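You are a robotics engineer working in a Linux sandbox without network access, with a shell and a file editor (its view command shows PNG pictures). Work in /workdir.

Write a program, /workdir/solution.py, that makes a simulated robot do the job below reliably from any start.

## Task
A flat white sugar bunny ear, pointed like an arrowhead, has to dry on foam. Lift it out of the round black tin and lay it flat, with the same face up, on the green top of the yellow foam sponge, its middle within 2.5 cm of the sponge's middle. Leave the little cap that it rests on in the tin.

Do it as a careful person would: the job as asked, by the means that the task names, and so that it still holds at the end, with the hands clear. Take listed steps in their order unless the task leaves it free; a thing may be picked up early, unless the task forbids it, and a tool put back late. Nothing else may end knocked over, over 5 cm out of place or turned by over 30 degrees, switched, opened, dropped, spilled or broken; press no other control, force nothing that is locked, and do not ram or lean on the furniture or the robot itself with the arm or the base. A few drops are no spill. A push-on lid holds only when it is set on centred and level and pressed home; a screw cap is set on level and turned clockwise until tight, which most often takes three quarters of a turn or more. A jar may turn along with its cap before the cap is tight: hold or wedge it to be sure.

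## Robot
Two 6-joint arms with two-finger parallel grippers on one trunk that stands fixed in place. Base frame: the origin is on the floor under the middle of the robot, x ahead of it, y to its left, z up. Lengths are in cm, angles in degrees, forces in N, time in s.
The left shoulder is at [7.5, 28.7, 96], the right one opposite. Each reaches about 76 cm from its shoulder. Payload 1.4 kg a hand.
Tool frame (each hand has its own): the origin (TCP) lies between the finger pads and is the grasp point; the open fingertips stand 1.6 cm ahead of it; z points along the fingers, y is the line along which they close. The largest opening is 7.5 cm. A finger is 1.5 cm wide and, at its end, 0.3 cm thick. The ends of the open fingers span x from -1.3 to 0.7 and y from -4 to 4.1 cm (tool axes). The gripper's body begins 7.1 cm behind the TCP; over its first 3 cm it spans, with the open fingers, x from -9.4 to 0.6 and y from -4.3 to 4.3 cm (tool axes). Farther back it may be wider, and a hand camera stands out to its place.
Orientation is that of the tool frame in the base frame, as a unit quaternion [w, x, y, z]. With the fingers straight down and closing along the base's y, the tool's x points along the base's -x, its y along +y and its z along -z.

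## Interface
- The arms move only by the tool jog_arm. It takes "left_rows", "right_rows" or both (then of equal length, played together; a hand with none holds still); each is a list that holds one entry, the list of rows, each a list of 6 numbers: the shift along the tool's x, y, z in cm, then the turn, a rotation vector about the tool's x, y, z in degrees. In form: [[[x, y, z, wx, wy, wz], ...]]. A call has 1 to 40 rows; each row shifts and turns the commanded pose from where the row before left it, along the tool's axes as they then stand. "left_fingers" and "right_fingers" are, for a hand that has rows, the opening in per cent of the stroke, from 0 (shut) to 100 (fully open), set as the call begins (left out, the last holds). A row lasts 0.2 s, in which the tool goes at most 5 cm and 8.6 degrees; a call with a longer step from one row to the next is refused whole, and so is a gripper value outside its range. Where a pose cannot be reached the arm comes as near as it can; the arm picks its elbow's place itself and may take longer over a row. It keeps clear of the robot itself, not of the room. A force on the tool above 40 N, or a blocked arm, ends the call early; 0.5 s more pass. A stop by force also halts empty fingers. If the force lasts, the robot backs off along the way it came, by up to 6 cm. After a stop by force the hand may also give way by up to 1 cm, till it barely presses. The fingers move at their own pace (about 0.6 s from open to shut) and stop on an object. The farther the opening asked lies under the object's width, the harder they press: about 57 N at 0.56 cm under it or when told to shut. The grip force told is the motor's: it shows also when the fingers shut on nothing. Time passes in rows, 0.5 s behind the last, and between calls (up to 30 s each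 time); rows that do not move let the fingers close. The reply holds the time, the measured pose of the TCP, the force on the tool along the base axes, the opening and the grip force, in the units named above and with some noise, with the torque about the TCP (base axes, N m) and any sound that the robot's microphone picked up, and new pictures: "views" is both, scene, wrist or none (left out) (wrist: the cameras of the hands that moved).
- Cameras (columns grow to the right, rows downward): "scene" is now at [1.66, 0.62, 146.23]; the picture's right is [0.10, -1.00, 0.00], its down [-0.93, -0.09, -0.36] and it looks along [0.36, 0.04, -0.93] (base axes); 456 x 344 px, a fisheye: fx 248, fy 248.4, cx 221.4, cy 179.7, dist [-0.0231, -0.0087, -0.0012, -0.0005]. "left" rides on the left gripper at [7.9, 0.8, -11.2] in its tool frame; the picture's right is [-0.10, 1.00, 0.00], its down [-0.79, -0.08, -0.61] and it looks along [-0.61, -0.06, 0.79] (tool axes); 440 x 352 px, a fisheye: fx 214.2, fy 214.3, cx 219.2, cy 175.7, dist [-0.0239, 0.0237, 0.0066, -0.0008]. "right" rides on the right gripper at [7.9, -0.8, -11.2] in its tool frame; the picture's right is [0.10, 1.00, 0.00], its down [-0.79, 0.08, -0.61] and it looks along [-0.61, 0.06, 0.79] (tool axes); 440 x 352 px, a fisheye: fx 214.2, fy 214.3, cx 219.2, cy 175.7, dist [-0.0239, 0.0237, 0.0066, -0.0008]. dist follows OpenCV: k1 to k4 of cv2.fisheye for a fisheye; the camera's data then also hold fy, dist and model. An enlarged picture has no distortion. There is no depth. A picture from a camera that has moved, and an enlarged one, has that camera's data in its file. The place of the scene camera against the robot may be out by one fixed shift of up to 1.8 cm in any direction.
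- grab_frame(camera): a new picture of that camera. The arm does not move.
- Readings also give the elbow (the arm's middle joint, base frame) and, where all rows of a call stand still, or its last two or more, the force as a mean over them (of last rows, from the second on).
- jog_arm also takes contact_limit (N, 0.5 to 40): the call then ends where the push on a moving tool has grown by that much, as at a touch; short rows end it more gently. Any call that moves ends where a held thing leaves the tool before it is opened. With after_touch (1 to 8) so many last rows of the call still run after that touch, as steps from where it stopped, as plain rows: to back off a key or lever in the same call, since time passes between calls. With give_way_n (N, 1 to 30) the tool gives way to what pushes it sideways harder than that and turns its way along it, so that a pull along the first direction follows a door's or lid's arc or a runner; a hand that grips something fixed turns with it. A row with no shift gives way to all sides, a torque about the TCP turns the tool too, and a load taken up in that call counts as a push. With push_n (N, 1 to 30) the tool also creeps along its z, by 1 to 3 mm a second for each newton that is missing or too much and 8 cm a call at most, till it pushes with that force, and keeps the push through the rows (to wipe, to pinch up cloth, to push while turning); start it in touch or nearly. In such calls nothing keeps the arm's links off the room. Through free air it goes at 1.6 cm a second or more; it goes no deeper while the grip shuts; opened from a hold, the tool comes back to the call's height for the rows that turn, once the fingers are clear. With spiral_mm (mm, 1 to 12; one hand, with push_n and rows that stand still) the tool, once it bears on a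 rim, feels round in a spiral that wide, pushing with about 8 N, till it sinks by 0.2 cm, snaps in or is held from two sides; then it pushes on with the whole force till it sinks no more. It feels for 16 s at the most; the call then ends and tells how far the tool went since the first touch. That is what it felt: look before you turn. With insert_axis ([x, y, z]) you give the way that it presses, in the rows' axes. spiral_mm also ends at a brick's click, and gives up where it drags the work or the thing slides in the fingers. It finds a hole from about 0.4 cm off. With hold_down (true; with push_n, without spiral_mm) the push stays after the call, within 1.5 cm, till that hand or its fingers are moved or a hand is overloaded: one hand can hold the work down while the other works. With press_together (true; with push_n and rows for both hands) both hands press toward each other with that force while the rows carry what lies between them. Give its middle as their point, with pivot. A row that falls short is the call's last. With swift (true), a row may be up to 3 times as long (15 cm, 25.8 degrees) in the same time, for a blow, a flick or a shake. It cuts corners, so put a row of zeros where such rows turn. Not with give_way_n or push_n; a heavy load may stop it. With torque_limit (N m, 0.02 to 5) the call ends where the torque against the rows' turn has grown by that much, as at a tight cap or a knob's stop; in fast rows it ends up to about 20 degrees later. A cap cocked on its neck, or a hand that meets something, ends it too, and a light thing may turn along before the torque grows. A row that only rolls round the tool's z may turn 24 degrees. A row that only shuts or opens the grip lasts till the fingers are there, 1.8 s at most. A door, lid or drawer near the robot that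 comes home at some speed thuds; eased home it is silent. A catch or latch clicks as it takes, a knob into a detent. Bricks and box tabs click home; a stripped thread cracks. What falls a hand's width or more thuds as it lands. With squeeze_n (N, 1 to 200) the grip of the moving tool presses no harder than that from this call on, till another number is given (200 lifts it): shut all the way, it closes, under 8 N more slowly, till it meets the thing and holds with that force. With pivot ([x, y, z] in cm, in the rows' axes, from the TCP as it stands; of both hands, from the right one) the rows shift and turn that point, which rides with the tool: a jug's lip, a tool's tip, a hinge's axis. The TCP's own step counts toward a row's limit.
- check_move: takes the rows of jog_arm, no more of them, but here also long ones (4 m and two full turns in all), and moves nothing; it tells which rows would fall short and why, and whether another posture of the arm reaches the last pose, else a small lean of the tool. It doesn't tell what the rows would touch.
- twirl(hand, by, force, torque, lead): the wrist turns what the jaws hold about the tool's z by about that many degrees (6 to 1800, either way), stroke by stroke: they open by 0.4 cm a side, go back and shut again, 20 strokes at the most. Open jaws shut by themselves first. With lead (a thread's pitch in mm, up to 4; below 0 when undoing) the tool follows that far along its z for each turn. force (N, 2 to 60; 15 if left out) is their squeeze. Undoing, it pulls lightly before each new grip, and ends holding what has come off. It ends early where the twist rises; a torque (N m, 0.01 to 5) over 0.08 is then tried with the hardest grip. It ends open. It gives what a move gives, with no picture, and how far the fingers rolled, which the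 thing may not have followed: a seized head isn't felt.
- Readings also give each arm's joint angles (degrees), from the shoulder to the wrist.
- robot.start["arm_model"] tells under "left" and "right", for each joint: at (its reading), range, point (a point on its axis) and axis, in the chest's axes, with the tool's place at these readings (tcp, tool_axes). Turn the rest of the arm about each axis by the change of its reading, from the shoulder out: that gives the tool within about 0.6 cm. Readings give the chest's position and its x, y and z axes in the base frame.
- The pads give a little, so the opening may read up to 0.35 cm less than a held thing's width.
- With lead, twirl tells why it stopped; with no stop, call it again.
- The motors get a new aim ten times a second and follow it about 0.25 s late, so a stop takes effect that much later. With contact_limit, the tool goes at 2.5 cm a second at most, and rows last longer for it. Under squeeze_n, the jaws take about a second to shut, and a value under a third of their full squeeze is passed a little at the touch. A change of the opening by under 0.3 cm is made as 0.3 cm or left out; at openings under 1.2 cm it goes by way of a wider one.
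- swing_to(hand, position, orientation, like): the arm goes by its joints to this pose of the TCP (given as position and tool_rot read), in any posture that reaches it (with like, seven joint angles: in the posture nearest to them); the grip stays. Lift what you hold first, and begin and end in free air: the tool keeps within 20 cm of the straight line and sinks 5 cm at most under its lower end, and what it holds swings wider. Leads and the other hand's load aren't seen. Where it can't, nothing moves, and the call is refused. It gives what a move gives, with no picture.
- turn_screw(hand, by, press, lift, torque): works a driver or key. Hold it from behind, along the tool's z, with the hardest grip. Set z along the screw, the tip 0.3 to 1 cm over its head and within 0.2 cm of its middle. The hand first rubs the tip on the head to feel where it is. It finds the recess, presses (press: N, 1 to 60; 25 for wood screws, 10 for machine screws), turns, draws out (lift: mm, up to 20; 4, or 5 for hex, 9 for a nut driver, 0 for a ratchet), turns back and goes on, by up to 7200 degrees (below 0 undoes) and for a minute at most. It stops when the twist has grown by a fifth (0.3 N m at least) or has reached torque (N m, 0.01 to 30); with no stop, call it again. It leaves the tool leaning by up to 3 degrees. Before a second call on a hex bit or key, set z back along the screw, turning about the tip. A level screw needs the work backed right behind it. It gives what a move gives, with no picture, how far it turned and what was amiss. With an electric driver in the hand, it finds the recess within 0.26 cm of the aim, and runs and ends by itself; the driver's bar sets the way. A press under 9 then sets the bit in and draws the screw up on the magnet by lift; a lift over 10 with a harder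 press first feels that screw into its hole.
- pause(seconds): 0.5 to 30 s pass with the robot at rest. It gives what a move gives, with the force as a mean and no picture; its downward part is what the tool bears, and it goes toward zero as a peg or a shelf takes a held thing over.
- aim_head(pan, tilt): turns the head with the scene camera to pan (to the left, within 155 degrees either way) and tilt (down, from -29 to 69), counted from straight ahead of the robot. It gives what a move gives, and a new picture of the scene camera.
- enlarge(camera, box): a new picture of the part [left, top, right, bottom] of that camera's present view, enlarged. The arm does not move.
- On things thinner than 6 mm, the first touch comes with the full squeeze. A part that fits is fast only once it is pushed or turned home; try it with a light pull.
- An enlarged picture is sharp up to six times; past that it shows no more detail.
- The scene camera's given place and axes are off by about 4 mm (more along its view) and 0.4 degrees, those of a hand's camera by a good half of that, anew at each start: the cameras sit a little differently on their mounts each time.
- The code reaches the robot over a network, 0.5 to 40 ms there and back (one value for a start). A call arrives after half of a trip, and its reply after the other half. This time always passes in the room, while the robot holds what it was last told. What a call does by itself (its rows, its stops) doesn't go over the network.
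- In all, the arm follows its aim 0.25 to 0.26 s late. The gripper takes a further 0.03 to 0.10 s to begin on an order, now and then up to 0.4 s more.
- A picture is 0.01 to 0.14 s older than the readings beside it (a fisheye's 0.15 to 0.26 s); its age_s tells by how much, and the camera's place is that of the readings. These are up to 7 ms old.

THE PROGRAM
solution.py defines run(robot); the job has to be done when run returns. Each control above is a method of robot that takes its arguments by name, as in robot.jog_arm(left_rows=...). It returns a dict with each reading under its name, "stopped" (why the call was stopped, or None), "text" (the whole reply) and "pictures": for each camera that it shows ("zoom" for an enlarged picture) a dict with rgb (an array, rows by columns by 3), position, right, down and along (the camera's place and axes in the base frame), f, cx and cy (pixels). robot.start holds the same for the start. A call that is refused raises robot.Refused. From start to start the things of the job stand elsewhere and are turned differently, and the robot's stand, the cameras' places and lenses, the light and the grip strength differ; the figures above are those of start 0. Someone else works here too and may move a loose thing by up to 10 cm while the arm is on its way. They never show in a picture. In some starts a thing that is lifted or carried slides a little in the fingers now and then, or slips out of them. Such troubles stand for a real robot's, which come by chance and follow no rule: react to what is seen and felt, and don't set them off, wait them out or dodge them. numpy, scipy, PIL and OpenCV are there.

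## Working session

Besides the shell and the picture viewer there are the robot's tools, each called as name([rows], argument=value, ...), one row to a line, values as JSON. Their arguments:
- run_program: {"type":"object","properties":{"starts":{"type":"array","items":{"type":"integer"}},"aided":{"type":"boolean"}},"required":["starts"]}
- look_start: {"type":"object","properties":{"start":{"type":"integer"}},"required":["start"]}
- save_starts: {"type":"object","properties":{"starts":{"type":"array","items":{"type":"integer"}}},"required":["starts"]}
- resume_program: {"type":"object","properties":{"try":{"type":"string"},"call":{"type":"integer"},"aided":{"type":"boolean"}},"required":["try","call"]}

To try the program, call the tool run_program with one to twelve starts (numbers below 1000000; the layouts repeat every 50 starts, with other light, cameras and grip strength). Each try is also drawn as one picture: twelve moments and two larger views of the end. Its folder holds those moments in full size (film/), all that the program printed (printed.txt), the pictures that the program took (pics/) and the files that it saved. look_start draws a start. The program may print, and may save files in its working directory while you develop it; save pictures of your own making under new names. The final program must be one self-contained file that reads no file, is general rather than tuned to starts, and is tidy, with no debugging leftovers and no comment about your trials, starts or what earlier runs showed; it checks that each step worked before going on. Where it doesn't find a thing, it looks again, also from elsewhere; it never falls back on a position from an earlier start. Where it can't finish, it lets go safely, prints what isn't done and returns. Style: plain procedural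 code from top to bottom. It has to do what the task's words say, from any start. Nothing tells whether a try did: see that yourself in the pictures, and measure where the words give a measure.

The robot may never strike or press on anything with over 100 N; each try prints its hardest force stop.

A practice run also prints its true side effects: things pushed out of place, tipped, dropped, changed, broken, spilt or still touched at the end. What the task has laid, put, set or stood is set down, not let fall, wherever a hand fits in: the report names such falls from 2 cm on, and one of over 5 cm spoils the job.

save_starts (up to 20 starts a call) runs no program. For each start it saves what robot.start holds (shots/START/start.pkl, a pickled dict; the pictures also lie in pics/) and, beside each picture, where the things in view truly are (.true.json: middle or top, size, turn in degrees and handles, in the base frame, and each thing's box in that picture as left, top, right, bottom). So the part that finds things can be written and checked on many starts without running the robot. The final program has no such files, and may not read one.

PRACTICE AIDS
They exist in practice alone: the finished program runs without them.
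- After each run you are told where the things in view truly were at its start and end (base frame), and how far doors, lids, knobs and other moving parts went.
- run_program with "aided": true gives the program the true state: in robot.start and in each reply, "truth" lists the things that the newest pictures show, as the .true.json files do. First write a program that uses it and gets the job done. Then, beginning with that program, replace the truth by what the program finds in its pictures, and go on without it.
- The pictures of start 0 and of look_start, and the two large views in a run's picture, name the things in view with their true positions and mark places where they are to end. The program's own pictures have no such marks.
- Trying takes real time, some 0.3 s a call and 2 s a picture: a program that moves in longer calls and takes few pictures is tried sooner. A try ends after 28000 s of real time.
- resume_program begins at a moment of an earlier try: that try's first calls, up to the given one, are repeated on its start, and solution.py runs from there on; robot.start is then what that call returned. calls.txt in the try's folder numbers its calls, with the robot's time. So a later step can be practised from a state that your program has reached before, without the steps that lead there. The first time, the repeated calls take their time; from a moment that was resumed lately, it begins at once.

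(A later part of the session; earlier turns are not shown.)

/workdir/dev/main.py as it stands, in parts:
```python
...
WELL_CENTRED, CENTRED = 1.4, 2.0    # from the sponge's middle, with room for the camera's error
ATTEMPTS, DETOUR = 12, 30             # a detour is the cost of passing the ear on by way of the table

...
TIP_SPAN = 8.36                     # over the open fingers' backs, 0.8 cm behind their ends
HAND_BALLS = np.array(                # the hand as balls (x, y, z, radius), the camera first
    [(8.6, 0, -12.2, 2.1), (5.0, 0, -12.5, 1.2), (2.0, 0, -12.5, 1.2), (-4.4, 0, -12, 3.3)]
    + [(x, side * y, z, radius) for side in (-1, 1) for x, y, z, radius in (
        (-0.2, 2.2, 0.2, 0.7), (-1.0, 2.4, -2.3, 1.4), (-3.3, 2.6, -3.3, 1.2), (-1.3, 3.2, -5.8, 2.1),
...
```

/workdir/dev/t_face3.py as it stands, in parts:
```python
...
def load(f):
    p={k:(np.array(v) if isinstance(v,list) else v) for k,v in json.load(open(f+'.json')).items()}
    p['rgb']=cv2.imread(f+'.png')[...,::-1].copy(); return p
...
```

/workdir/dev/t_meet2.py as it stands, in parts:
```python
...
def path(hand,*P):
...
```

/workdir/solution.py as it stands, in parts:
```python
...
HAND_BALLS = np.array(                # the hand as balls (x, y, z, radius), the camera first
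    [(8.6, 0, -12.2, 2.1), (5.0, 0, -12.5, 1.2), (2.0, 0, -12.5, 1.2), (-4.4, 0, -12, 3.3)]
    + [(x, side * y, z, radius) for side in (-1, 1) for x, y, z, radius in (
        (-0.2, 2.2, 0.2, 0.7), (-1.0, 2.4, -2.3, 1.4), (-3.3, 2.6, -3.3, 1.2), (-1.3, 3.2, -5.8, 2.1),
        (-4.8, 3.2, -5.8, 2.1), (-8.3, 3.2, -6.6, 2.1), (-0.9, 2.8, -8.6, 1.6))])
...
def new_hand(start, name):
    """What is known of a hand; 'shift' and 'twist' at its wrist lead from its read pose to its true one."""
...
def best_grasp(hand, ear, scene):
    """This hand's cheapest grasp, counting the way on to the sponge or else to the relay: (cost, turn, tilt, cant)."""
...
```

View /workdir/dev/look2232.png

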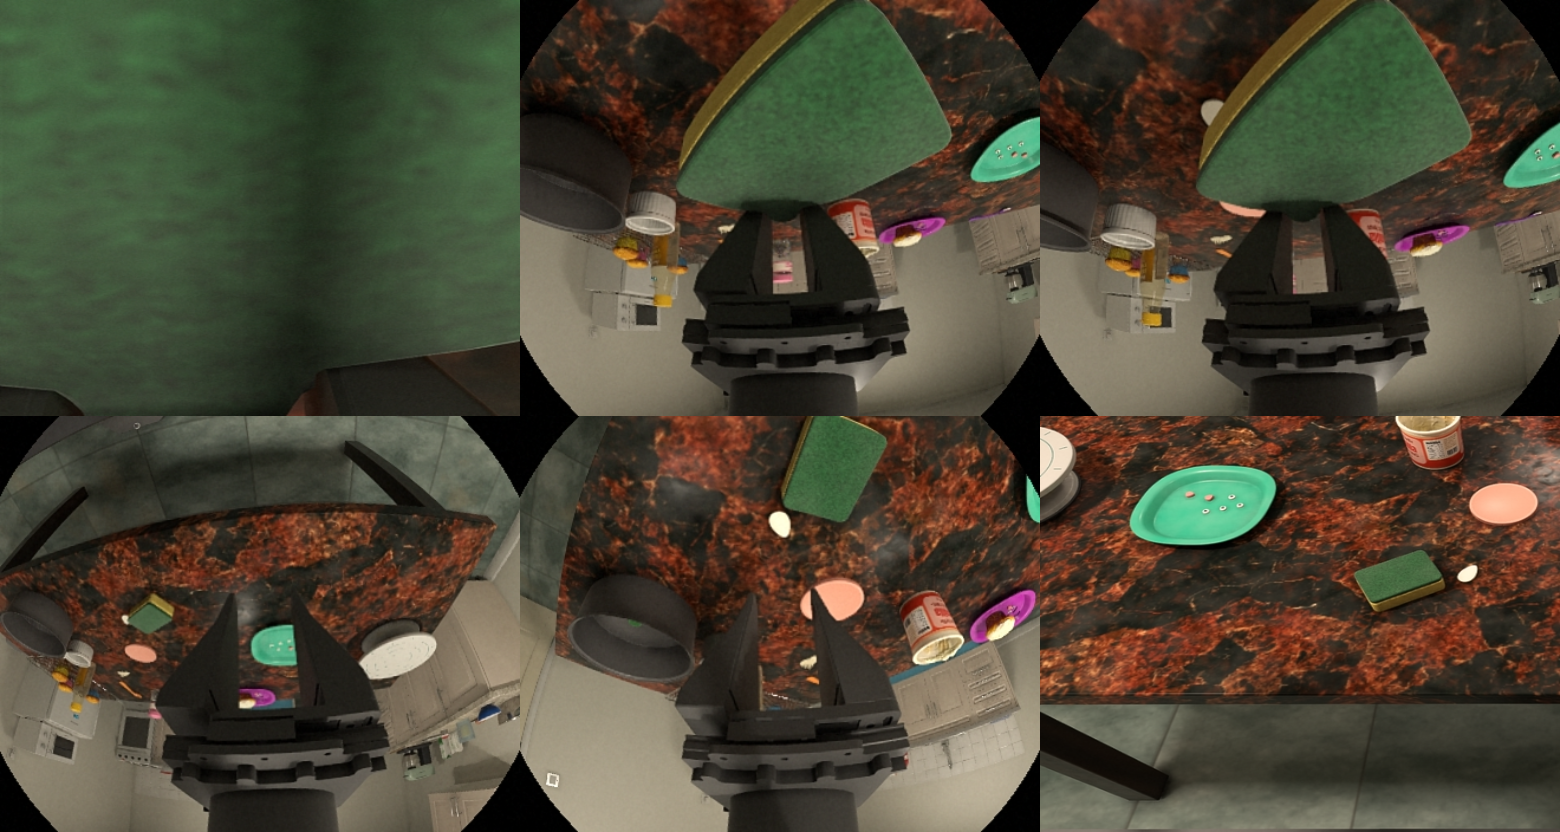

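```bash
cd /workdir; ls dev/*.py | tr '\n' ' '; echo; cat dev/mk.py; echo ----; cat dev/p_drop.py; echo ----; grep -n "DBG" dev/main.py | grep -n -i "start\|resume" | head; cat runs/082_start2232/calls.txt | sed -n 68,100p | tr '\n' ';'
```

```text
dev/core.py dev/core_old.py dev/exp.py dev/final_v11.py dev/final_v12.py dev/final_v9.py dev/lib.py dev/loc.py dev/main.py dev/main_v1.py dev/main_v10.py dev/main_v11.py dev/main_v12.py dev/main_v12a.py dev/main_v2.py dev/main_v3.py dev/main_v4.py dev/main_v5.py dev/main_v6.py dev/main_v7.py dev/main_v8.py dev/main_v9.py dev/mk.py dev/mont.py dev/ov.py dev/p_back.py dev/p_drop.py dev/p_flip.py dev/p_high.py dev/p_moved.py dev/p_moved2.py dev/p_resume.py dev/p_slide.py dev/p_sq.py dev/p_sq7.py dev/s2.py dev/shape.py dev/shape2.py dev/summ.py dev/t_cap.py dev/t_cmp.py dev/t_cover.py dev/t_face.py dev/t_face2.py dev/t_face3.py dev/t_graze.py dev/t_len.py dev/t_meet.py dev/t_meet2.py dev/t_pink.py dev/t_plan.py dev/t_plan2.py dev/t_plan3.py dev/t_rim.py dev/t_rim2.py dev/t_scene.py dev/t_shape.py dev/t_slide.py dev/t_tip.py dev/t_top.py dev/util.py 
"""solution.py = a dev program with its prints sent to log.txt and its close-ups kept for tests."""
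import sys
s=open('dev/main.py').read()+''.join('\n\n'+open(f).read() for f in sys.argv[1:])
s=s.replace('def run(robot):','def job(robot):')
s+='''

def run(robot):
    import builtins, traceback, pickle
    out, shots = [], []
    def log(*a):
        line = ' '.join(str(x) for x in a)
        out.append(line)
        if line[:1].isupper():
            builtins.print(line[:150])
    plain = close_up
    def kept(robot, hand, point, *a, **k):
        pic = plain(robot, hand, point, *a, **k)
        shots.append(dict(pic, rgb=cv2.imencode('.png', pic['rgb'])[1], point=np.array(point), tip=true_pose(hand), width=hand['width'], line=len(out)))
        return pic
    globals().update(print=log, close_up=kept)
    if 'patch' in globals():
        patch(robot)
    try:
        job(robot)
    except Exception:
        log('Crash', traceback.format_exc()[-140:])
        out.append(traceback.format_exc())
    open('log.txt', 'w').write('\\n'.join(out) + '\\n')
    pickle.dump(shots, open('shots.pkl', 'wb'))
'''
open('solution.py','w').write(s)
----
def patch(robot):
    plain_lay, flags = lay, {'first': True}
    rng = np.random.default_rng(SEED + int(robot.start['pictures']['scene']['rgb'].sum() % 9973))
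    def my_lay(robot, hand, scene, spot, rim, tilt):
        if not flags['first']:
            return plain_lay(robot, hand, scene, spot, rim, tilt)
        flags['first'] = False
        _, (_, place, yaw, t) = best_lay(lay_options(hand, spot, scene), tilt)
        tip, axes = true_pose(hand)
        goal, turn = np.r_[place[:2], CARRY_Z], Rotation.from_matrix(axes.T @ tool_axes(yaw, t)).as_rotvec()
        u = rng.uniform(0.0, 0.9)
        move(robot, hand, tip + (goal - tip) * u, axes @ turn_by(turn * u))
        now = hand['aim'][1]
        step = now.T @ (goal - tip) / np.linalg.norm(goal - tip) * 2
        spin = rng.uniform(-4, 4, 3)
        robot.jog_arm(**{hand['name'] + '_rows': [[[*step, *spin]] * 2], hand['name'] + '_fingers': 60})
        hand['aim'] = hand['aim'][0] + now @ step * 2, now @ turn_by(np.radians(spin) * 2)
        jog(robot, hand, [])
        hand['width'] = 0
        print('Dropped at', round(u, 2), true_pose(hand)[0])
        return False
    globals().update(lay=my_lay)
SEED = 3
----
9:482:        print('      ', [l for l in reply['text'].split('\n') if not l.startswith(('left_', 'right_', 'chest', 'head'))], reply[name + '_joint angles'], 'tip', true_pose(hand)[0], 'slack', slack(hand, *true_pose(hand)), slack(hand, *true_pose(dict(hand, read=hand['aim']))))  # DBG
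68 77.7 s enlarge;69 80.2 s jog_arm;70 82.1 s jog_arm;71 85.9 s jog_arm;72 88.6 s jog_arm;73 91.9 s jog_arm;74 94.7 s jog_arm;75 95.8 s jog_arm;76 100.3 s jog_arm;77 101.3 s aim_head;78 101.3 s enlarge;79 101.4 s enlarge;80 101.4 s enlarge;81 107.8 s aim_head;82 107.8 s enlarge;83 107.9 s enlarge;84 107.9 s enlarge;85 113.2 s aim_head;86 113.2 s enlarge;87 113.2 s enlarge;88 113.3 s enlarge;89 116.9 s grab_frame;90 117.3 s grab_frame;91 120.1 s jog_arm;92 121.6 s jog_arm;93 121.6 s enlarge;94 121.7 s enlarge;95 127.4 s jog_arm;96 127.4 s grab_frame;97 128.0 s enlarge;98 129.1 s jog_arm;99 130.8 s jog_arm;100 130.8 s enlarge;
```

```bash
cd /workdir; cat > dev/t_gap.py <<'E'
import pickle, glob, sys, numpy as np
sys.path.insert(0,'.')
import solution as S
st=pickle.load(open(sorted(glob.glob('shots/*/start.pkl'))[0],'rb'))
hands=[S.new_hand(st,n) for n in ('left','right')]
scene={'tin':np.array([50.36,-15.2,83.5]),'sponge':np.array([57.46,18.15,79.2,1.08]),'cap':None,'depth':S.SHALLOW,'relay':np.array([40.88,-0.32,76.]),'bare':[]}
base=S.HAND_BALLS.copy()
for ear in ([57.86,12.82,76,2.96,0,0],[56.8,12.2,76,2.96,0,0],[55.85,12.16,76,5.85,0,0],[53,15.5,76,1.0,0,0],[57.3,18.2,79.2,1,0,0]):
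    scene['ear']=np.array(ear,float)
    for balls in (base,np.vstack([base,[(-0.2,0,0.2,0.7)]])):
        S.HAND_BALLS=balls
        print(ear,len(balls),[np.round([g[0],*np.degrees(g[1:3])],1) for g in (S.best_grasp(h,scene['ear'],scene) for h in hands)])
E
python dev/t_gap.py
```

```text
[57.86, 12.82, 76, 2.96, 0, 0] 18 [array([ 51.6, 114. ,  20. ]), array([inf,  0.,  0.])]
[57.86, 12.82, 76, 2.96, 0, 0] 19 [array([121.8, 246. ,  45. ]), array([inf,  0.,  0.])]
[56.8, 12.2, 76, 2.96, 0, 0] 18 [array([ 25.7, 246. ,  40. ]), array([ 28.4, 246. ,  45. ])]
[56.8, 12.2, 76, 2.96, 0, 0] 19 [array([ 25.7, 246. ,  40. ]), array([ 28.4, 246. ,  45. ])]
[55.85, 12.16, 76, 5.85, 0, 0] 18 [array([ 15.5, 262. ,  -7.5]), array([23., 82., 45.])]
[55.85, 12.16, 76, 5.85, 0, 0] 19 [array([ 15.5, 262. ,  -7.5]), array([23., 82., 45.])]
[53, 15.5, 76, 1.0, 0, 0] 18 [array([ 13.6, -30. ,  32.5]), array([ 18.5, -30. ,  45. ])]
[53, 15.5, 76, 1.0, 0, 0] 19 [array([63.1,  0. , 45. ]), array([65.1,  0. , 45. ])]
[57.3, 18.2, 79.2, 1, 0, 0] 18 [array([ 2.7,  0. , 22.5]), array([inf,  0.,  0.])]
[57.3, 18.2, 79.2, 1, 0, 0] 19 [array([ 2.7,  0. , 22.5]), array([inf,  0.,  0.])]
```

```bash
cd /workdir; cat dev/p_resume.py; python - <<'E'
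s=open('dev/main.py').read()
old='''HAND_BALLS = np.array(                # the hand as balls (x, y, z, radius), the camera first
    [(8.6, 0, -12.2, 2.1), (5.0, 0, -12.5, 1.2), (2.0, 0, -12.5, 1.2), (-4.4, 0, -12, 3.3)]
'''
new='''HAND_BALLS = np.array(              # the hand and the gap between its fingers as balls (x, y, z, radius), camera first
    [(8.6, 0, -12.2, 2.1), (5.0, 0, -12.5, 1.2), (2.0, 0, -12.5, 1.2), (-4.4, 0, -12, 3.3), (-0.2, 0, 0.2, 0.7)]
'''
assert old in s
s=s.replace(old,new).replace("ATTEMPTS, DETOUR = 12, 30             #","ATTEMPTS, DETOUR = 12, 30           #")
open('dev/main.py','w').write(s)
E
python dev/mk.py dev/p_resume.py; awk 'length>120' dev/main.py | grep -v DBG
```

```text
def patch(robot):
    import pickle
    plain_new = new_hand
    saved = pickle.load(open('/workdir/shots/%d/start.pkl' % RESUMED, 'rb'))
    now = robot.pause(seconds=0.5)
    def my_new(start, name):
        hand = plain_new(saved, name)
        hand['read'] = hand['aim'] = read_pose(now, name)
        return hand
    globals().update(new_hand=my_new)
RESUMED = 41
```

save_starts(starts=[2232])

```text
shots/2232: start.pkl, pics/000_scene.true.json, pics/000_right.true.json, pics/000_left.true.json
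```

```bash
cd /workdir; sed -i 's/^RESUMED = .*/RESUMED = 2232/' dev/p_resume.py; python dev/mk.py dev/p_resume.py; tail -30 solution.py | head -8
```

```text
        hand = plain_new(saved, name)
        hand['read'] = hand['aim'] = read_pose(now, name)
        return hand
    globals().update(new_hand=my_new)
RESUMED = 2232


def run(robot):
```

resume_program(try="082_start2232", call=76)

```text
start 2232: the program ran to its end; ended at 375 s after 216 calls; force stops 0; side effects: ear tipped; ear was dropped, not set down; ear doesn't lie flat; picture: runs/084_start2232/film.png
truly, at the start (base frame, cm): sugar bunny ear middle [51.0, -15.8, 77.7], turned 0.0 degrees; sponge middle [58.2, 17.9, 77.6]; cake tin middle [51.0, -15.8, 79.7], turned -90.0 degrees; lid middle [51.0, -15.8, 76.9], turned -90.0 degrees
truly, at the end (base frame, cm): sugar bunny ear middle [58.0, 12.1, 76.9], turned -23.0 degrees; sponge middle [58.2, 17.9, 77.6]
truly, parts that move: golden syrup bottle flip lid turns from 0 (shut) to 150 (open) degrees: -0 at the start, -0 to -0 on the way, -0 at the end
Neither hand can get at the ear.
Neither hand can get at the ear.
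Neither hand can get at the ear.
Neither hand can get at the ear.
Neither hand can get at the ear.
Neither hand can get at the ear.
Neither hand can get at the ear.
Neither hand can get at the ear.
Neither hand can get at the ear.
The left hand stopped early: out of reach
The left hand stopped early: out of reach
Neither hand can get at the ear.
Neither hand can get at the ear.
Not done: the ear has not been laid face up on the middle of the sponge.
```

```bash
cd /workdir; cp dev/main.py dev/main_v13.py; grep -v '# DBG' dev/main.py > solution.py; cp solution.py dev/final_v13.py; python -m py_compile solution.py && echo compiled; diff dev/final_v12.py solution.py; grep -n "DBG\|open(\|pickle\|truth\|imwrite\|time\.sleep" solution.py; python -m pyflakes solution.py 2>&1 | head; ls runs | grep -c "start23[0-9][0-9]$"
```

```text
compiled
24c24
< ATTEMPTS, DETOUR = 12, 30             # a detour is the cost of passing the ear on by way of the table
---
> ATTEMPTS, DETOUR = 12, 30           # a detour is the cost of passing the ear on by way of the table
36,37c36,37
< HAND_BALLS = np.array(                # the hand as balls (x, y, z, radius), the camera first
<     [(8.6, 0, -12.2, 2.1), (5.0, 0, -12.5, 1.2), (2.0, 0, -12.5, 1.2), (-4.4, 0, -12, 3.3)]
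---
> HAND_BALLS = np.array(              # the hand and the gap between its fingers as balls (x, y, z, radius), camera first
>     [(8.6, 0, -12.2, 2.1), (5.0, 0, -12.5, 1.2), (2.0, 0, -12.5, 1.2), (-4.4, 0, -12, 3.3), (-0.2, 0, 0.2, 0.7)]
python3.13: No module named pyflakes
0
```

run_program(starts=[2300,2301,2302,2303,2304,2305,2306,2307,2308,2309])

```text
start 2300: the program ran to its end; ended at 65 s after 50 calls; force stops 0; side effects: none; picture: runs/085_start2300/film.png
truly, at the start (base frame, cm): sugar bunny ear middle [51.0, -15.0, 77.7], turned 0.0 degrees; sponge middle [48.7, 18.1, 77.6]; cake tin middle [51.0, -15.0, 79.7], turned -90.0 degrees; lid middle [51.0, -15.0, 76.9], turned -90.0 degrees
truly, at the end (base frame, cm): sugar bunny ear middle [48.6, 18.1, 79.4], turned -41.0 degrees; sponge middle [48.6, 18.0, 77.6]
truly, parts that move: golden syrup bottle flip lid turns from 0 (shut) to 150 (open) degrees: -0 at the start, -0 to -0 on the way, -0 at the end
Done: the ear lies pink face up on the sponge, 0.4 cm from its middle.

start 2301: the program ran to its end; ended at 70 s after 51 calls; force stops 0; side effects: none; picture: runs/085_start2301/film.png
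truly, at the start (base frame, cm): sugar bunny ear middle [46.0, -14.2, 77.7], turned 0.0 degrees; sponge middle [47.8, 19.2, 77.6]; cake tin middle [46.0, -14.2, 79.7], turned -90.0 degrees; lid middle [46.0, -14.2, 76.9], turned -90.0 degrees; ramekin middle [62.5, -11.7, 78.3], turned -90.0 degrees; golden syrup bottle flip lid middle [73.0, -17.2, 93.1], turned to -0.0 degrees (shut 0.0, open 150.0); tub lid middle [66.5, 9.3, 76.4], turned -90.0 degrees
truly, at the end (base frame, cm): sugar bunny ear middle [47.9, 19.4, 79.4], turned -40.0 degrees; sponge middle [47.8, 19.2, 77.6]; cake tin middle [46.0, -14.2, 79.7], turned -90.0 degrees; lid middle [45.4, -14.3, 76.9], turned -92.0 degrees
truly, parts that move: golden syrup bottle flip lid turns from 0 (shut) to 150 (open) degrees: -0 at the start, -0 to -0 on the way, -0 at the end
Done: the ear lies pink face up on the sponge, 0.3 cm from its middle.

start 2302: the program ran to its end; ended at 69 s after 51 calls; force stops 0; side effects: none; picture: runs/085_start2302/film.png
truly, at the start (base frame, cm): sugar bunny ear middle [38.6, -7.0, 77.7], turned 0.0 degrees; sponge middle [40.8, 19.5, 77.6]; tub lid middle [59.1, 16.5, 76.4], turned -90.0 degrees; cake tin middle [38.6, -7.0, 79.7], turned -90.0 degrees; lid middle [38.6, -7.0, 76.9], turned -90.0 degrees; ramekin middle [55.1, -4.5, 78.3], turned -90.0 degrees; frosting tub middle [72.0, 27.2, 80.6], turned -90.0 degrees
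truly, at the end (base frame, cm): sugar bunny ear middle [41.2, 19.3, 79.4], turned 72.0 degrees; sponge middle [40.8, 19.5, 77.6]
truly, parts that move: golden syrup bottle flip lid turns from 0 (shut) to 150 (open) degrees: -0 at the start, -0 to -0 on the way, -0 at the end
Done: the ear lies pink face up on the sponge, 0.5 cm from its middle.

start 2303: the program ran to its end; ended at 69 s after 50 calls; force stops 0; side effects: none; picture: runs/085_start2303/film.png
truly, at the start (base frame, cm): sugar bunny ear middle [51.0, -16.9, 77.7], turned 0.0 degrees; sponge middle [51.3, 2.6, 77.6]; cake tin middle [51.0, -16.9, 79.7], turned -90.0 degrees
truly, at the end (base frame, cm): sugar bunny ear middle [51.4, 2.7, 79.4], turned -55.0 degrees; sponge middle [51.3, 2.6, 77.6]; cake tin middle [51.0, -16.9, 79.7], turned -90.0 degrees; lid middle [50.5, -16.9, 76.9], turned -91.0 degrees
truly, parts that move: golden syrup bottle flip lid turns from 0 (shut) to 150 (open) degrees: -0 at the start, -0 to -0 on the way, -0 at the end
Done: the ear lies pink face up on the sponge, 0.3 cm from its middle.

start 2304: the program ran to its end; ended at 71 s after 52 calls; force stops 0; side effects: none; picture: runs/085_start2304/film.png
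truly, at the start (base frame, cm): sugar bunny ear middle [56.0, -16.9, 77.7], turned 0.0 degrees; sponge middle [58.5, 0.0, 77.6]; cake tin middle [56.0, -16.9, 79.7], turned -90.0 degrees
truly, at the end (base frame, cm): sugar bunny ear middle [58.4, -0.1, 79.4], turned -61.0 degrees; sponge middle [58.5, 0.0, 77.6]
truly, parts that move: golden syrup bottle flip lid turns from 0 (shut) to 150 (open) degrees: -0 at the start, -0 to -0 on the way, -0 at the end
Done: the ear lies pink face up on the sponge, 0.2 cm from its middle.

start 2305: the program ran to its end; ended at 85 s after 65 calls; force stops 0; side effects: none; picture: runs/085_start2305/film.png
truly, at the start (base frame, cm): sugar bunny ear middle [55.5, -12.0, 77.7], turned 0.0 degrees; sponge middle [50.3, 22.9, 77.6]; cake tin middle [55.5, -12.0, 79.7], turned -90.0 degrees
truly, at the end (base frame, cm): sugar bunny ear middle [50.2, 23.0, 79.4], turned -35.0 degrees; sponge middle [50.1, 22.8, 77.6]
truly, parts that move: golden syrup bottle flip lid turns from 0 (shut) to 150 (open) degrees: -0 at the start, -0 to -0 on the way, -0 at the end
Done: the ear lies pink face up on the sponge, 0.4 cm from its middle.

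start 2306: the program ran to its end; ended at 66 s after 51 calls; force stops 0; side effects: none; picture: runs/085_start2306/film.png
truly, at the start (base frame, cm): sugar bunny ear middle [56.0, -14.0, 77.7], turned 0.0 degrees; sponge middle [57.0, 14.3, 77.6]; cake tin middle [56.0, -14.0, 79.7], turned -90.0 degrees; lid middle [56.0, -14.0, 76.9], turned -90.0 degrees
truly, at the end (base frame, cm): sugar bunny ear middle [56.8, 14.3, 79.4], turned -44.0 degrees; sponge middle [56.9, 14.2, 77.6]
truly, parts that move: golden syrup bottle flip lid turns from 0 (shut) to 150 (open) degrees: -0 at the start, -0 to -0 on the way, -0 at the end
Done: the ear lies pink face up on the sponge, 0.3 cm from its middle.

start 2307: the program ran to its end; ended at 164 s after 122 calls; force stops 0; side effects: none; picture: runs/085_start2307/film.png
truly, at the start (base frame, cm): sugar bunny ear middle [51.0, -12.9, 77.7], turned 0.0 degrees; sponge middle [59.5, 20.4, 77.6]; cake tin middle [51.0, -12.9, 79.7], turned -90.0 degrees; lid middle [51.0, -12.9, 76.9], turned -90.0 degrees
truly, at the end (base frame, cm): sugar bunny ear middle [59.7, 20.3, 79.4], turned -8.0 degrees; sponge middle [59.5, 20.4, 77.6]
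truly, parts that move: golden syrup bottle flip lid turns from 0 (shut) to 150 (open) degrees: -0 at the start, -0 to -0 on the way, -0 at the end
The left hand stopped early: stopped in row 20 (left hand): the held thing left the tool; the commanded pose is now the measured one
The left hand stopped early: stopped in row 14 (left hand): the held thing left the tool; the commanded pose is now the measured one
Done: the ear lies pink face up on the sponge, 0.5 cm from its middle.

start 2308: the program ran to its end; ended at 70 s after 54 calls; force stops 0; side effects: none; picture: runs/085_start2308/film.png
truly, at the start (base frame, cm): sugar bunny ear middle [51.0, -2.5, 77.7], turned 0.0 degrees; sponge middle [53.5, 23.0, 77.6]; cake tin middle [51.0, -2.5, 79.7], turned -90.0 degrees; lid middle [51.0, -2.5, 76.9], turned -90.0 degrees; tub lid middle [71.5, 21.0, 76.4], turned -90.0 degrees
truly, at the end (base frame, cm): sugar bunny ear middle [53.4, 22.8, 79.4], turned 82.0 degrees; sponge middle [53.5, 23.0, 77.6]
truly, parts that move: golden syrup bottle flip lid turns from 0 (shut) to 150 (open) degrees: -0 at the start, -0 to -0 on the way, -0 at the end
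Done: the ear lies pink face up on the sponge, 0.2 cm from its middle.

start 2309: the program ran to its end; ended at 69 s after 51 calls; force stops 0; side effects: none; picture: runs/085_start2309/film.png
truly, at the start (base frame, cm): sugar bunny ear middle [46.4, -7.0, 77.7], turned 0.0 degrees; sponge middle [45.7, 27.3, 77.6]; cake tin middle [46.4, -7.0, 79.7], turned -90.0 degrees; lid middle [46.4, -7.0, 76.9], turned -90.0 degrees; tub lid middle [66.9, 16.5, 76.4], turned -90.0 degrees
truly, at the end (base frame, cm): sugar bunny ear middle [45.9, 27.0, 79.4], turned 88.0 degrees; sponge middle [45.7, 27.3, 77.6]
truly, parts that move: golden syrup bottle flip lid turns from 0 (shut) to 150 (open) degrees: -0 at the start, -0 to -0 on the way, -0 at the end
Done: the ear lies pink face up on the sponge, 0.5 cm from its middle.
```

run_program(starts=[2310,2311,2312,2313,2314,2315,2316,2317,2318,2319])

```text
start 2310: the program ran to its end; ended at 66 s after 51 calls; force stops 0; side effects: none; picture: runs/086_start2310/film.png
truly, at the start (base frame, cm): sugar bunny ear middle [51.0, -12.1, 77.7], turned 0.0 degrees; sponge middle [47.8, 10.8, 77.6]; cake tin middle [51.0, -12.1, 79.7], turned -90.0 degrees; lid middle [51.0, -12.1, 76.9], turned -90.0 degrees
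truly, at the end (base frame, cm): sugar bunny ear middle [47.6, 10.7, 79.4], turned -46.0 degrees; sponge middle [47.8, 10.8, 77.6]
truly, parts that move: golden syrup bottle flip lid turns from 0 (shut) to 150 (open) degrees: -0 at the start, -0 to -0 on the way, -0 at the end
Done: the ear lies pink face up on the sponge, 0.1 cm from its middle.

start 2311: the program ran to its end; ended at 68 s after 50 calls; force stops 0; side effects: none; picture: runs/086_start2311/film.png
truly, at the start (base frame, cm): sugar bunny ear middle [41.8, -7.0, 77.7], turned 0.0 degrees; sponge middle [50.9, 24.8, 77.6]; cake tin middle [41.8, -7.0, 79.7], turned -90.0 degrees; lid middle [41.8, -7.0, 76.9], turned -90.0 degrees; tub lid middle [62.3, 16.5, 76.4], turned -90.0 degrees; ramekin middle [58.3, -4.5, 78.3], turned -90.0 degrees
truly, at the end (base frame, cm): sugar bunny ear middle [50.9, 24.7, 79.4], turned 90.0 degrees; sponge middle [50.9, 24.8, 77.6]
truly, parts that move: golden syrup bottle flip lid turns from 0 (shut) to 150 (open) degrees: -0 at the start, -0 to -0 on the way, -0 at the end
Done: the ear lies pink face up on the sponge, 0.2 cm from its middle.

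start 2312: the program ran to its end; ended at 66 s after 50 calls; force stops 0; side effects: none; picture: runs/086_start2312/film.png
truly, at the start (base frame, cm): sugar bunny ear middle [50.4, -12.0, 77.7], turned 0.0 degrees; sponge middle [51.9, 22.1, 77.6]; cake tin middle [50.4, -12.0, 79.7], turned -90.0 degrees; lid middle [50.4, -12.0, 76.9], turned -90.0 degrees
truly, at the end (base frame, cm): sugar bunny ear middle [52.0, 22.4, 79.4], turned -39.0 degrees; sponge middle [51.9, 22.1, 77.6]
truly, parts that move: golden syrup bottle flip lid turns from 0 (shut) to 150 (open) degrees: -0 at the start, -0 to -0 on the way, -0 at the end
Done: the ear lies pink face up on the sponge, 0.4 cm from its middle.

start 2313: the program ran to its end; ended at 67 s after 49 calls; force stops 0; side effects: none; picture: runs/086_start2313/film.png
truly, at the start (base frame, cm): sugar bunny ear middle [51.0, -12.5, 77.7], turned 0.0 degrees; sponge middle [53.7, 3.6, 77.6]; cake tin middle [51.0, -12.5, 79.7], turned -90.0 degrees; ramekin middle [67.5, -10.0, 78.3], turned -90.0 degrees
truly, at the end (base frame, cm): sugar bunny ear middle [53.5, 3.5, 79.4], turned -56.0 degrees; sponge middle [53.7, 3.6, 77.6]
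truly, parts that move: golden syrup bottle flip lid turns from 0 (shut) to 150 (open) degrees: -0 at the start, -0 to -0 on the way, -0 at the end
Done: the ear lies pink face up on the sponge, 0.1 cm from its middle.

start 2314: the program ran to its end; ended at 66 s after 54 calls; force stops 0; side effects: none; picture: runs/086_start2314/film.png
truly, at the start (base frame, cm): sugar bunny ear middle [51.0, -7.6, 77.7], turned 0.0 degrees; sponge middle [52.4, 20.0, 77.6]; cake tin middle [51.0, -7.6, 79.7], turned -90.0 degrees; lid middle [51.0, -7.6, 76.9], turned -90.0 degrees
truly, at the end (base frame, cm): sugar bunny ear middle [52.9, 19.8, 79.4], turned 79.0 degrees; sponge middle [52.4, 20.0, 77.6]
truly, parts that move: golden syrup bottle flip lid turns from 0 (shut) to 150 (open) degrees: -0 at the start, -0 to -0 on the way, -0 at the end
Done: the ear lies pink face up on the sponge, 0.7 cm from its middle.

start 2315: the program ran to its end; ended at 67 s after 52 calls; force stops 0; side effects: none; picture: runs/086_start2315/film.png
truly, at the start (base frame, cm): sugar bunny ear middle [51.0, -23.6, 77.7], turned 0.0 degrees; sponge middle [55.3, 2.7, 77.6]; cake tin middle [51.0, -23.6, 79.7], turned -90.0 degrees; lid middle [51.0, -23.6, 76.9], turned -90.0 degrees; ramekin middle [67.5, -21.1, 78.3], turned -90.0 degrees
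truly, at the end (base frame, cm): sugar bunny ear middle [55.1, 2.8, 79.4], turned -64.0 degrees; sponge middle [55.3, 2.7, 77.6]; cake tin middle [51.0, -23.6, 79.7], turned -90.0 degrees; lid middle [50.7, -23.6, 76.9], turned -91.0 degrees
truly, parts that move: golden syrup bottle flip lid turns from 0 (shut) to 150 (open) degrees: -0 at the start, -0 to -0 on the way, -0 at the end
Done: the ear lies pink face up on the sponge, 0.1 cm from its middle.

start 2316: the program ran to its end; ended at 73 s after 53 calls; force stops 0; side effects: none; picture: runs/086_start2316/film.png
truly, at the start (base frame, cm): sugar bunny ear middle [46.0, -15.7, 77.7], turned 0.0 degrees; sponge middle [38.4, 2.1, 77.6]; cake tin middle [46.0, -15.7, 79.7], turned -90.0 degrees; lid middle [46.0, -15.7, 76.9], turned -90.0 degrees; ramekin middle [62.5, -13.2, 78.3], turned -90.0 degrees; golden syrup bottle flip lid middle [73.0, -18.7, 93.1], turned to -0.0 degrees (shut 0.0, open 150.0)
truly, at the end (base frame, cm): sugar bunny ear middle [38.7, 2.4, 79.4], turned -44.0 degrees; sponge middle [38.4, 2.1, 77.6]; cake tin middle [46.0, -15.7, 79.7], turned -90.0 degrees; lid middle [45.6, -15.7, 76.9], turned -92.0 degrees; candy eye middle [64.8, 49.2, 76.5], turned -90.0 degrees; plastic plate middle [65.5, 49.0, 77.0], turned -94.0 degrees; candy eye middle [65.5, 47.0, 76.5], turned -90.0 degrees
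truly, parts that move: golden syrup bottle flip lid turns from 0 (shut) to 150 (open) degrees: -0 at the start, -0 to -0 on the way, -0 at the end
Done: the ear lies pink face up on the sponge, 0.5 cm from its middle.

start 2317: the program ran to its end; ended at 69 s after 52 calls; force stops 0; side effects: none; picture: runs/086_start2317/film.png
truly, at the start (base frame, cm): sugar bunny ear middle [45.2, -7.0, 77.7], turned 0.0 degrees; sponge middle [50.4, 27.9, 77.6]; cake tin middle [45.2, -7.0, 79.7], turned -90.0 degrees; lid middle [45.2, -7.0, 76.9], turned -90.0 degrees
truly, at the end (base frame, cm): sugar bunny ear middle [50.6, 27.8, 79.4], turned 79.0 degrees; sponge middle [50.4, 27.9, 77.6]
truly, parts that move: golden syrup bottle flip lid turns from 0 (shut) to 150 (open) degrees: -0 at the start, -0 to -0 on the way, -0 at the end
Done: the ear lies pink face up on the sponge, 0.3 cm from its middle.

start 2318: the program ran to its end; ended at 71 s after 53 calls; force stops 0; side effects: none; picture: runs/086_start2318/film.png
truly, at the start (base frame, cm): sugar bunny ear middle [49.1, -12.0, 77.7], turned 0.0 degrees; sponge middle [43.0, 18.8, 77.6]; cake tin middle [49.1, -12.0, 79.7], turned -90.0 degrees; lid middle [49.1, -12.0, 76.9], turned -90.0 degrees
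truly, at the end (base frame, cm): sugar bunny ear middle [42.7, 18.5, 79.4], turned -35.0 degrees; sponge middle [42.9, 18.7, 77.6]; candy eye middle [64.8, 49.2, 76.5], turned -90.0 degrees
truly, parts that move: golden syrup bottle flip lid turns from 0 (shut) to 150 (open) degrees: -0 at the start, -0 to -0 on the way, -0 at the end
Done: the ear lies pink face up on the sponge, 0.0 cm from its middle.

start 2319: the program ran to its end; ended at 67 s after 50 calls; force stops 0; side effects: none; picture: runs/086_start2319/film.png
truly, at the start (base frame, cm): sugar bunny ear middle [51.0, -14.6, 77.7], turned 0.0 degrees; sponge middle [47.9, 21.7, 77.6]; cake tin middle [51.0, -14.6, 79.7], turned -90.0 degrees; lid middle [51.0, -14.6, 76.9], turned -90.0 degrees
truly, at the end (base frame, cm): sugar bunny ear middle [47.9, 21.7, 79.4], turned -38.0 degrees; sponge middle [47.9, 21.7, 77.6]
truly, parts that move: golden syrup bottle flip lid turns from 0 (shut) to 150 (open) degrees: -0 at the start, -0 to -0 on the way, -0 at the end
Done: the ear lies pink face up on the sponge, 0.2 cm from its middle.
```

run_program(starts=[2320,2321,2322,2323,2324,2325,2326,2327,2328,2329])

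```text
start 2320: the program ran to its end; ended at 66 s after 50 calls; force stops 0; side effects: none; picture: runs/087_start2320/film.png
truly, at the start (base frame, cm): sponge middle [54.7, 14.7, 77.6]; cake tin middle [56.0, -17.3, 79.7], turned -90.0 degrees
truly, at the end (base frame, cm): sugar bunny ear middle [54.5, 14.8, 79.4], turned -45.0 degrees; sponge middle [54.7, 14.7, 77.6]
truly, parts that move: golden syrup bottle flip lid turns from 0 (shut) to 150 (open) degrees: -0 at the start, -0 to -0 on the way, -0 at the end
Done: the ear lies pink face up on the sponge, 0.1 cm from its middle.

start 2321: the program ran to its end; ended at 70 s after 51 calls; force stops 0; side effects: none; picture: runs/087_start2321/film.png
truly, at the start (base frame, cm): sugar bunny ear middle [48.2, -17.0, 77.7], turned 0.0 degrees; sponge middle [48.5, 9.7, 77.6]; cake tin middle [48.2, -17.0, 79.7], turned -90.0 degrees; lid middle [48.2, -17.0, 76.9], turned -90.0 degrees; ramekin middle [64.7, -14.5, 78.3], turned -90.0 degrees; tub lid middle [68.7, 6.5, 76.4], turned -90.0 degrees
truly, at the end (base frame, cm): sugar bunny ear middle [48.2, 9.6, 79.4], turned -46.0 degrees; sponge middle [48.5, 9.7, 77.6]; cake tin middle [48.2, -17.0, 79.7], turned -90.0 degrees; lid middle [47.8, -17.0, 76.9], turned -91.0 degrees
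truly, parts that move: golden syrup bottle flip lid turns from 0 (shut) to 150 (open) degrees: -0 at the start, -0 to -0 on the way, -0 at the end
Done: the ear lies pink face up on the sponge, 0.1 cm from its middle.

start 2322: the program ran to its end; ended at 67 s after 51 calls; force stops 0; side effects: none; picture: runs/087_start2322/film.png
truly, at the start (base frame, cm): sugar bunny ear middle [51.0, -14.1, 77.7], turned 0.0 degrees; sponge middle [48.9, 14.8, 77.6]; cake tin middle [51.0, -14.1, 79.7], turned -90.0 degrees; lid middle [51.0, -14.1, 76.9], turned -90.0 degrees
truly, at the end (base frame, cm): sugar bunny ear middle [48.6, 14.5, 79.4], turned -42.0 degrees; sponge middle [48.7, 14.6, 77.6]
truly, parts that move: golden syrup bottle flip lid turns from 0 (shut) to 150 (open) degrees: -0 at the start, -0 to -0 on the way, -0 at the end
Done: the ear lies pink face up on the sponge, 0.1 cm from its middle.

start 2323: the program ran to its end; ended at 68 s after 51 calls; force stops 0; side effects: none; picture: runs/087_start2323/film.png
truly, at the start (base frame, cm): sugar bunny ear middle [51.0, -4.1, 77.7], turned 0.0 degrees; sponge middle [58.4, 12.4, 77.6]; cake tin middle [51.0, -4.1, 79.7], turned -90.0 degrees
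truly, at the end (base frame, cm): sugar bunny ear middle [58.2, 12.4, 79.4], turned 71.0 degrees; sponge middle [58.4, 12.4, 77.6]
truly, parts that move: golden syrup bottle flip lid turns from 0 (shut) to 150 (open) degrees: -0 at the start, -0 to -0 on the way, -0 at the end
Done: the ear lies pink face up on the sponge, 0.1 cm from its middle.

start 2324: the program ran to its end; ended at 68 s after 49 calls; force stops 0; side effects: none; picture: runs/087_start2324/film.png
truly, at the start (base frame, cm): sugar bunny ear middle [51.0, -7.1, 77.7], turned 0.0 degrees; sponge middle [52.4, 13.2, 77.6]; cake tin middle [51.0, -7.1, 79.7], turned -90.0 degrees; ramekin middle [67.5, -4.6, 78.3], turned -90.0 degrees
truly, at the end (base frame, cm): sugar bunny ear middle [52.6, 13.4, 79.4], turned -63.0 degrees; sponge middle [52.4, 13.2, 77.6]
truly, parts that move: golden syrup bottle flip lid turns from 0 (shut) to 150 (open) degrees: -0 at the start, -0 to -0 on the way, -0 at the end
Done: the ear lies pink face up on the sponge, 0.5 cm from its middle.

start 2325: the program ran to its end; ended at 72 s after 55 calls; force stops 0; side effects: none; picture: runs/087_start2325/film.png
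truly, at the start (base frame, cm): sugar bunny ear middle [40.0, -12.0, 77.7], turned 0.0 degrees; sponge middle [35.5, 9.0, 77.6]; cake tin middle [40.0, -12.0, 79.7], turned -90.0 degrees; lid middle [40.0, -12.0, 76.9], turned -90.0 degrees; ramekin middle [56.5, -9.5, 78.3], turned -90.0 degrees; golden syrup bottle flip lid middle [67.0, -15.0, 93.1], turned to -0.0 degrees (shut 0.0, open 150.0); tub lid middle [60.5, 11.5, 76.4], turned -90.0 degrees; golden syrup bottle middle [67.0, -15.0, 84.3], turned -70.0 degrees
truly, at the end (base frame, cm): sugar bunny ear middle [35.8, 9.3, 79.4], turned -38.0 degrees; sponge middle [35.5, 9.0, 77.6]; cake tin middle [40.0, -12.0, 79.7], turned -90.0 degrees; lid middle [39.6, -12.1, 76.9], turned -92.0 degrees
truly, parts that move: golden syrup bottle flip lid turns from 0 (shut) to 150 (open) degrees: -0 at the start, -0 to -0 on the way, -0 at the end
Done: the ear lies pink face up on the sponge, 0.5 cm from its middle.

start 2326: the program ran to its end; ended at 71 s after 50 calls; force stops 0; side effects: none; picture: runs/087_start2326/film.png
truly, at the start (base frame, cm): sugar bunny ear middle [56.0, -8.8, 77.7], turned 0.0 degrees; sponge middle [60.7, 9.9, 77.6]; cake tin middle [56.0, -8.8, 79.7], turned -90.0 degrees
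truly, at the end (base frame, cm): sugar bunny ear middle [60.4, 9.8, 79.4], turned -62.0 degrees; sponge middle [60.7, 9.9, 77.6]
truly, parts that move: golden syrup bottle flip lid turns from 0 (shut) to 150 (open) degrees: -0 at the start, -0 to -0 on the way, -0 at the end
Done: the ear lies pink face up on the sponge, 0.1 cm from its middle.

start 2327: the program ran to its end; ended at 70 s after 57 calls; force stops 0; side effects: none; picture: runs/087_start2327/film.png
truly, at the start (base frame, cm): sugar bunny ear middle [49.4, -7.0, 77.7], turned 0.0 degrees; sponge middle [49.9, 10.3, 77.6]; cake tin middle [49.4, -7.0, 79.7], turned -90.0 degrees; lid middle [49.4, -7.0, 76.9], turned -90.0 degrees; ramekin middle [65.9, -4.5, 78.3], turned -90.0 degrees
truly, at the end (base frame, cm): sugar bunny ear middle [49.9, 10.1, 79.4], turned 65.0 degrees; sponge middle [49.9, 10.3, 77.6]
truly, parts that move: golden syrup bottle flip lid turns from 0 (shut) to 150 (open) degrees: -0 at the start, -0 to -0 on the way, -0 at the end
Done: the ear lies pink face up on the sponge, 0.2 cm from its middle.

start 2328: the program ran to its end; ended at 70 s after 51 calls; force stops 0; side effects: none; picture: runs/087_start2328/film.png
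truly, at the start (base frame, cm): sugar bunny ear middle [51.0, -23.5, 77.7], turned 0.0 degrees; sponge middle [57.1, 5.5, 77.6]; cake tin middle [51.0, -23.5, 79.7], turned -90.0 degrees; lid middle [51.0, -23.5, 76.9], turned -90.0 degrees; ramekin middle [67.5, -21.0, 78.3], turned -90.0 degrees
truly, at the end (base frame, cm): sugar bunny ear middle [56.8, 5.3, 79.4], turned -53.0 degrees; sponge middle [57.0, 5.5, 77.6]; cake tin middle [51.0, -23.5, 79.7], turned -90.0 degrees; lid middle [50.4, -23.5, 76.9], turned -90.0 degrees
truly, parts that move: golden syrup bottle flip lid turns from 0 (shut) to 150 (open) degrees: -0 at the start, -0 to -0 on the way, -0 at the end
Done: the ear lies pink face up on the sponge, 0.2 cm from its middle.

start 2329: the program ran to its end; ended at 71 s after 52 calls; force stops 0; side effects: none; picture: runs/087_start2329/film.png
truly, at the start (base frame, cm): sugar bunny ear middle [43.0, -12.0, 77.7], turned 0.0 degrees; sponge middle [40.9, 11.0, 77.6]; cake tin middle [43.0, -12.0, 79.7], turned -90.0 degrees; lid middle [43.0, -12.0, 76.9], turned -90.0 degrees; ramekin middle [59.5, -9.5, 78.3], turned -90.0 degrees; tub lid middle [63.5, 11.5, 76.4], turned -90.0 degrees; golden syrup bottle flip lid middle [70.0, -15.0, 93.1], turned to -0.0 degrees (shut 0.0, open 150.0); golden syrup bottle middle [70.0, -15.0, 84.3], turned -70.0 degrees
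truly, at the end (base frame, cm): sugar bunny ear middle [41.2, 11.4, 79.4], turned -40.0 degrees; sponge middle [40.9, 11.0, 77.6]
truly, parts that move: golden syrup bottle flip lid turns from 0 (shut) to 150 (open) degrees: -0 at the start, -0 to -0 on the way, -0 at the end
Done: the ear lies pink face up on the sponge, 0.6 cm from its middle.
```

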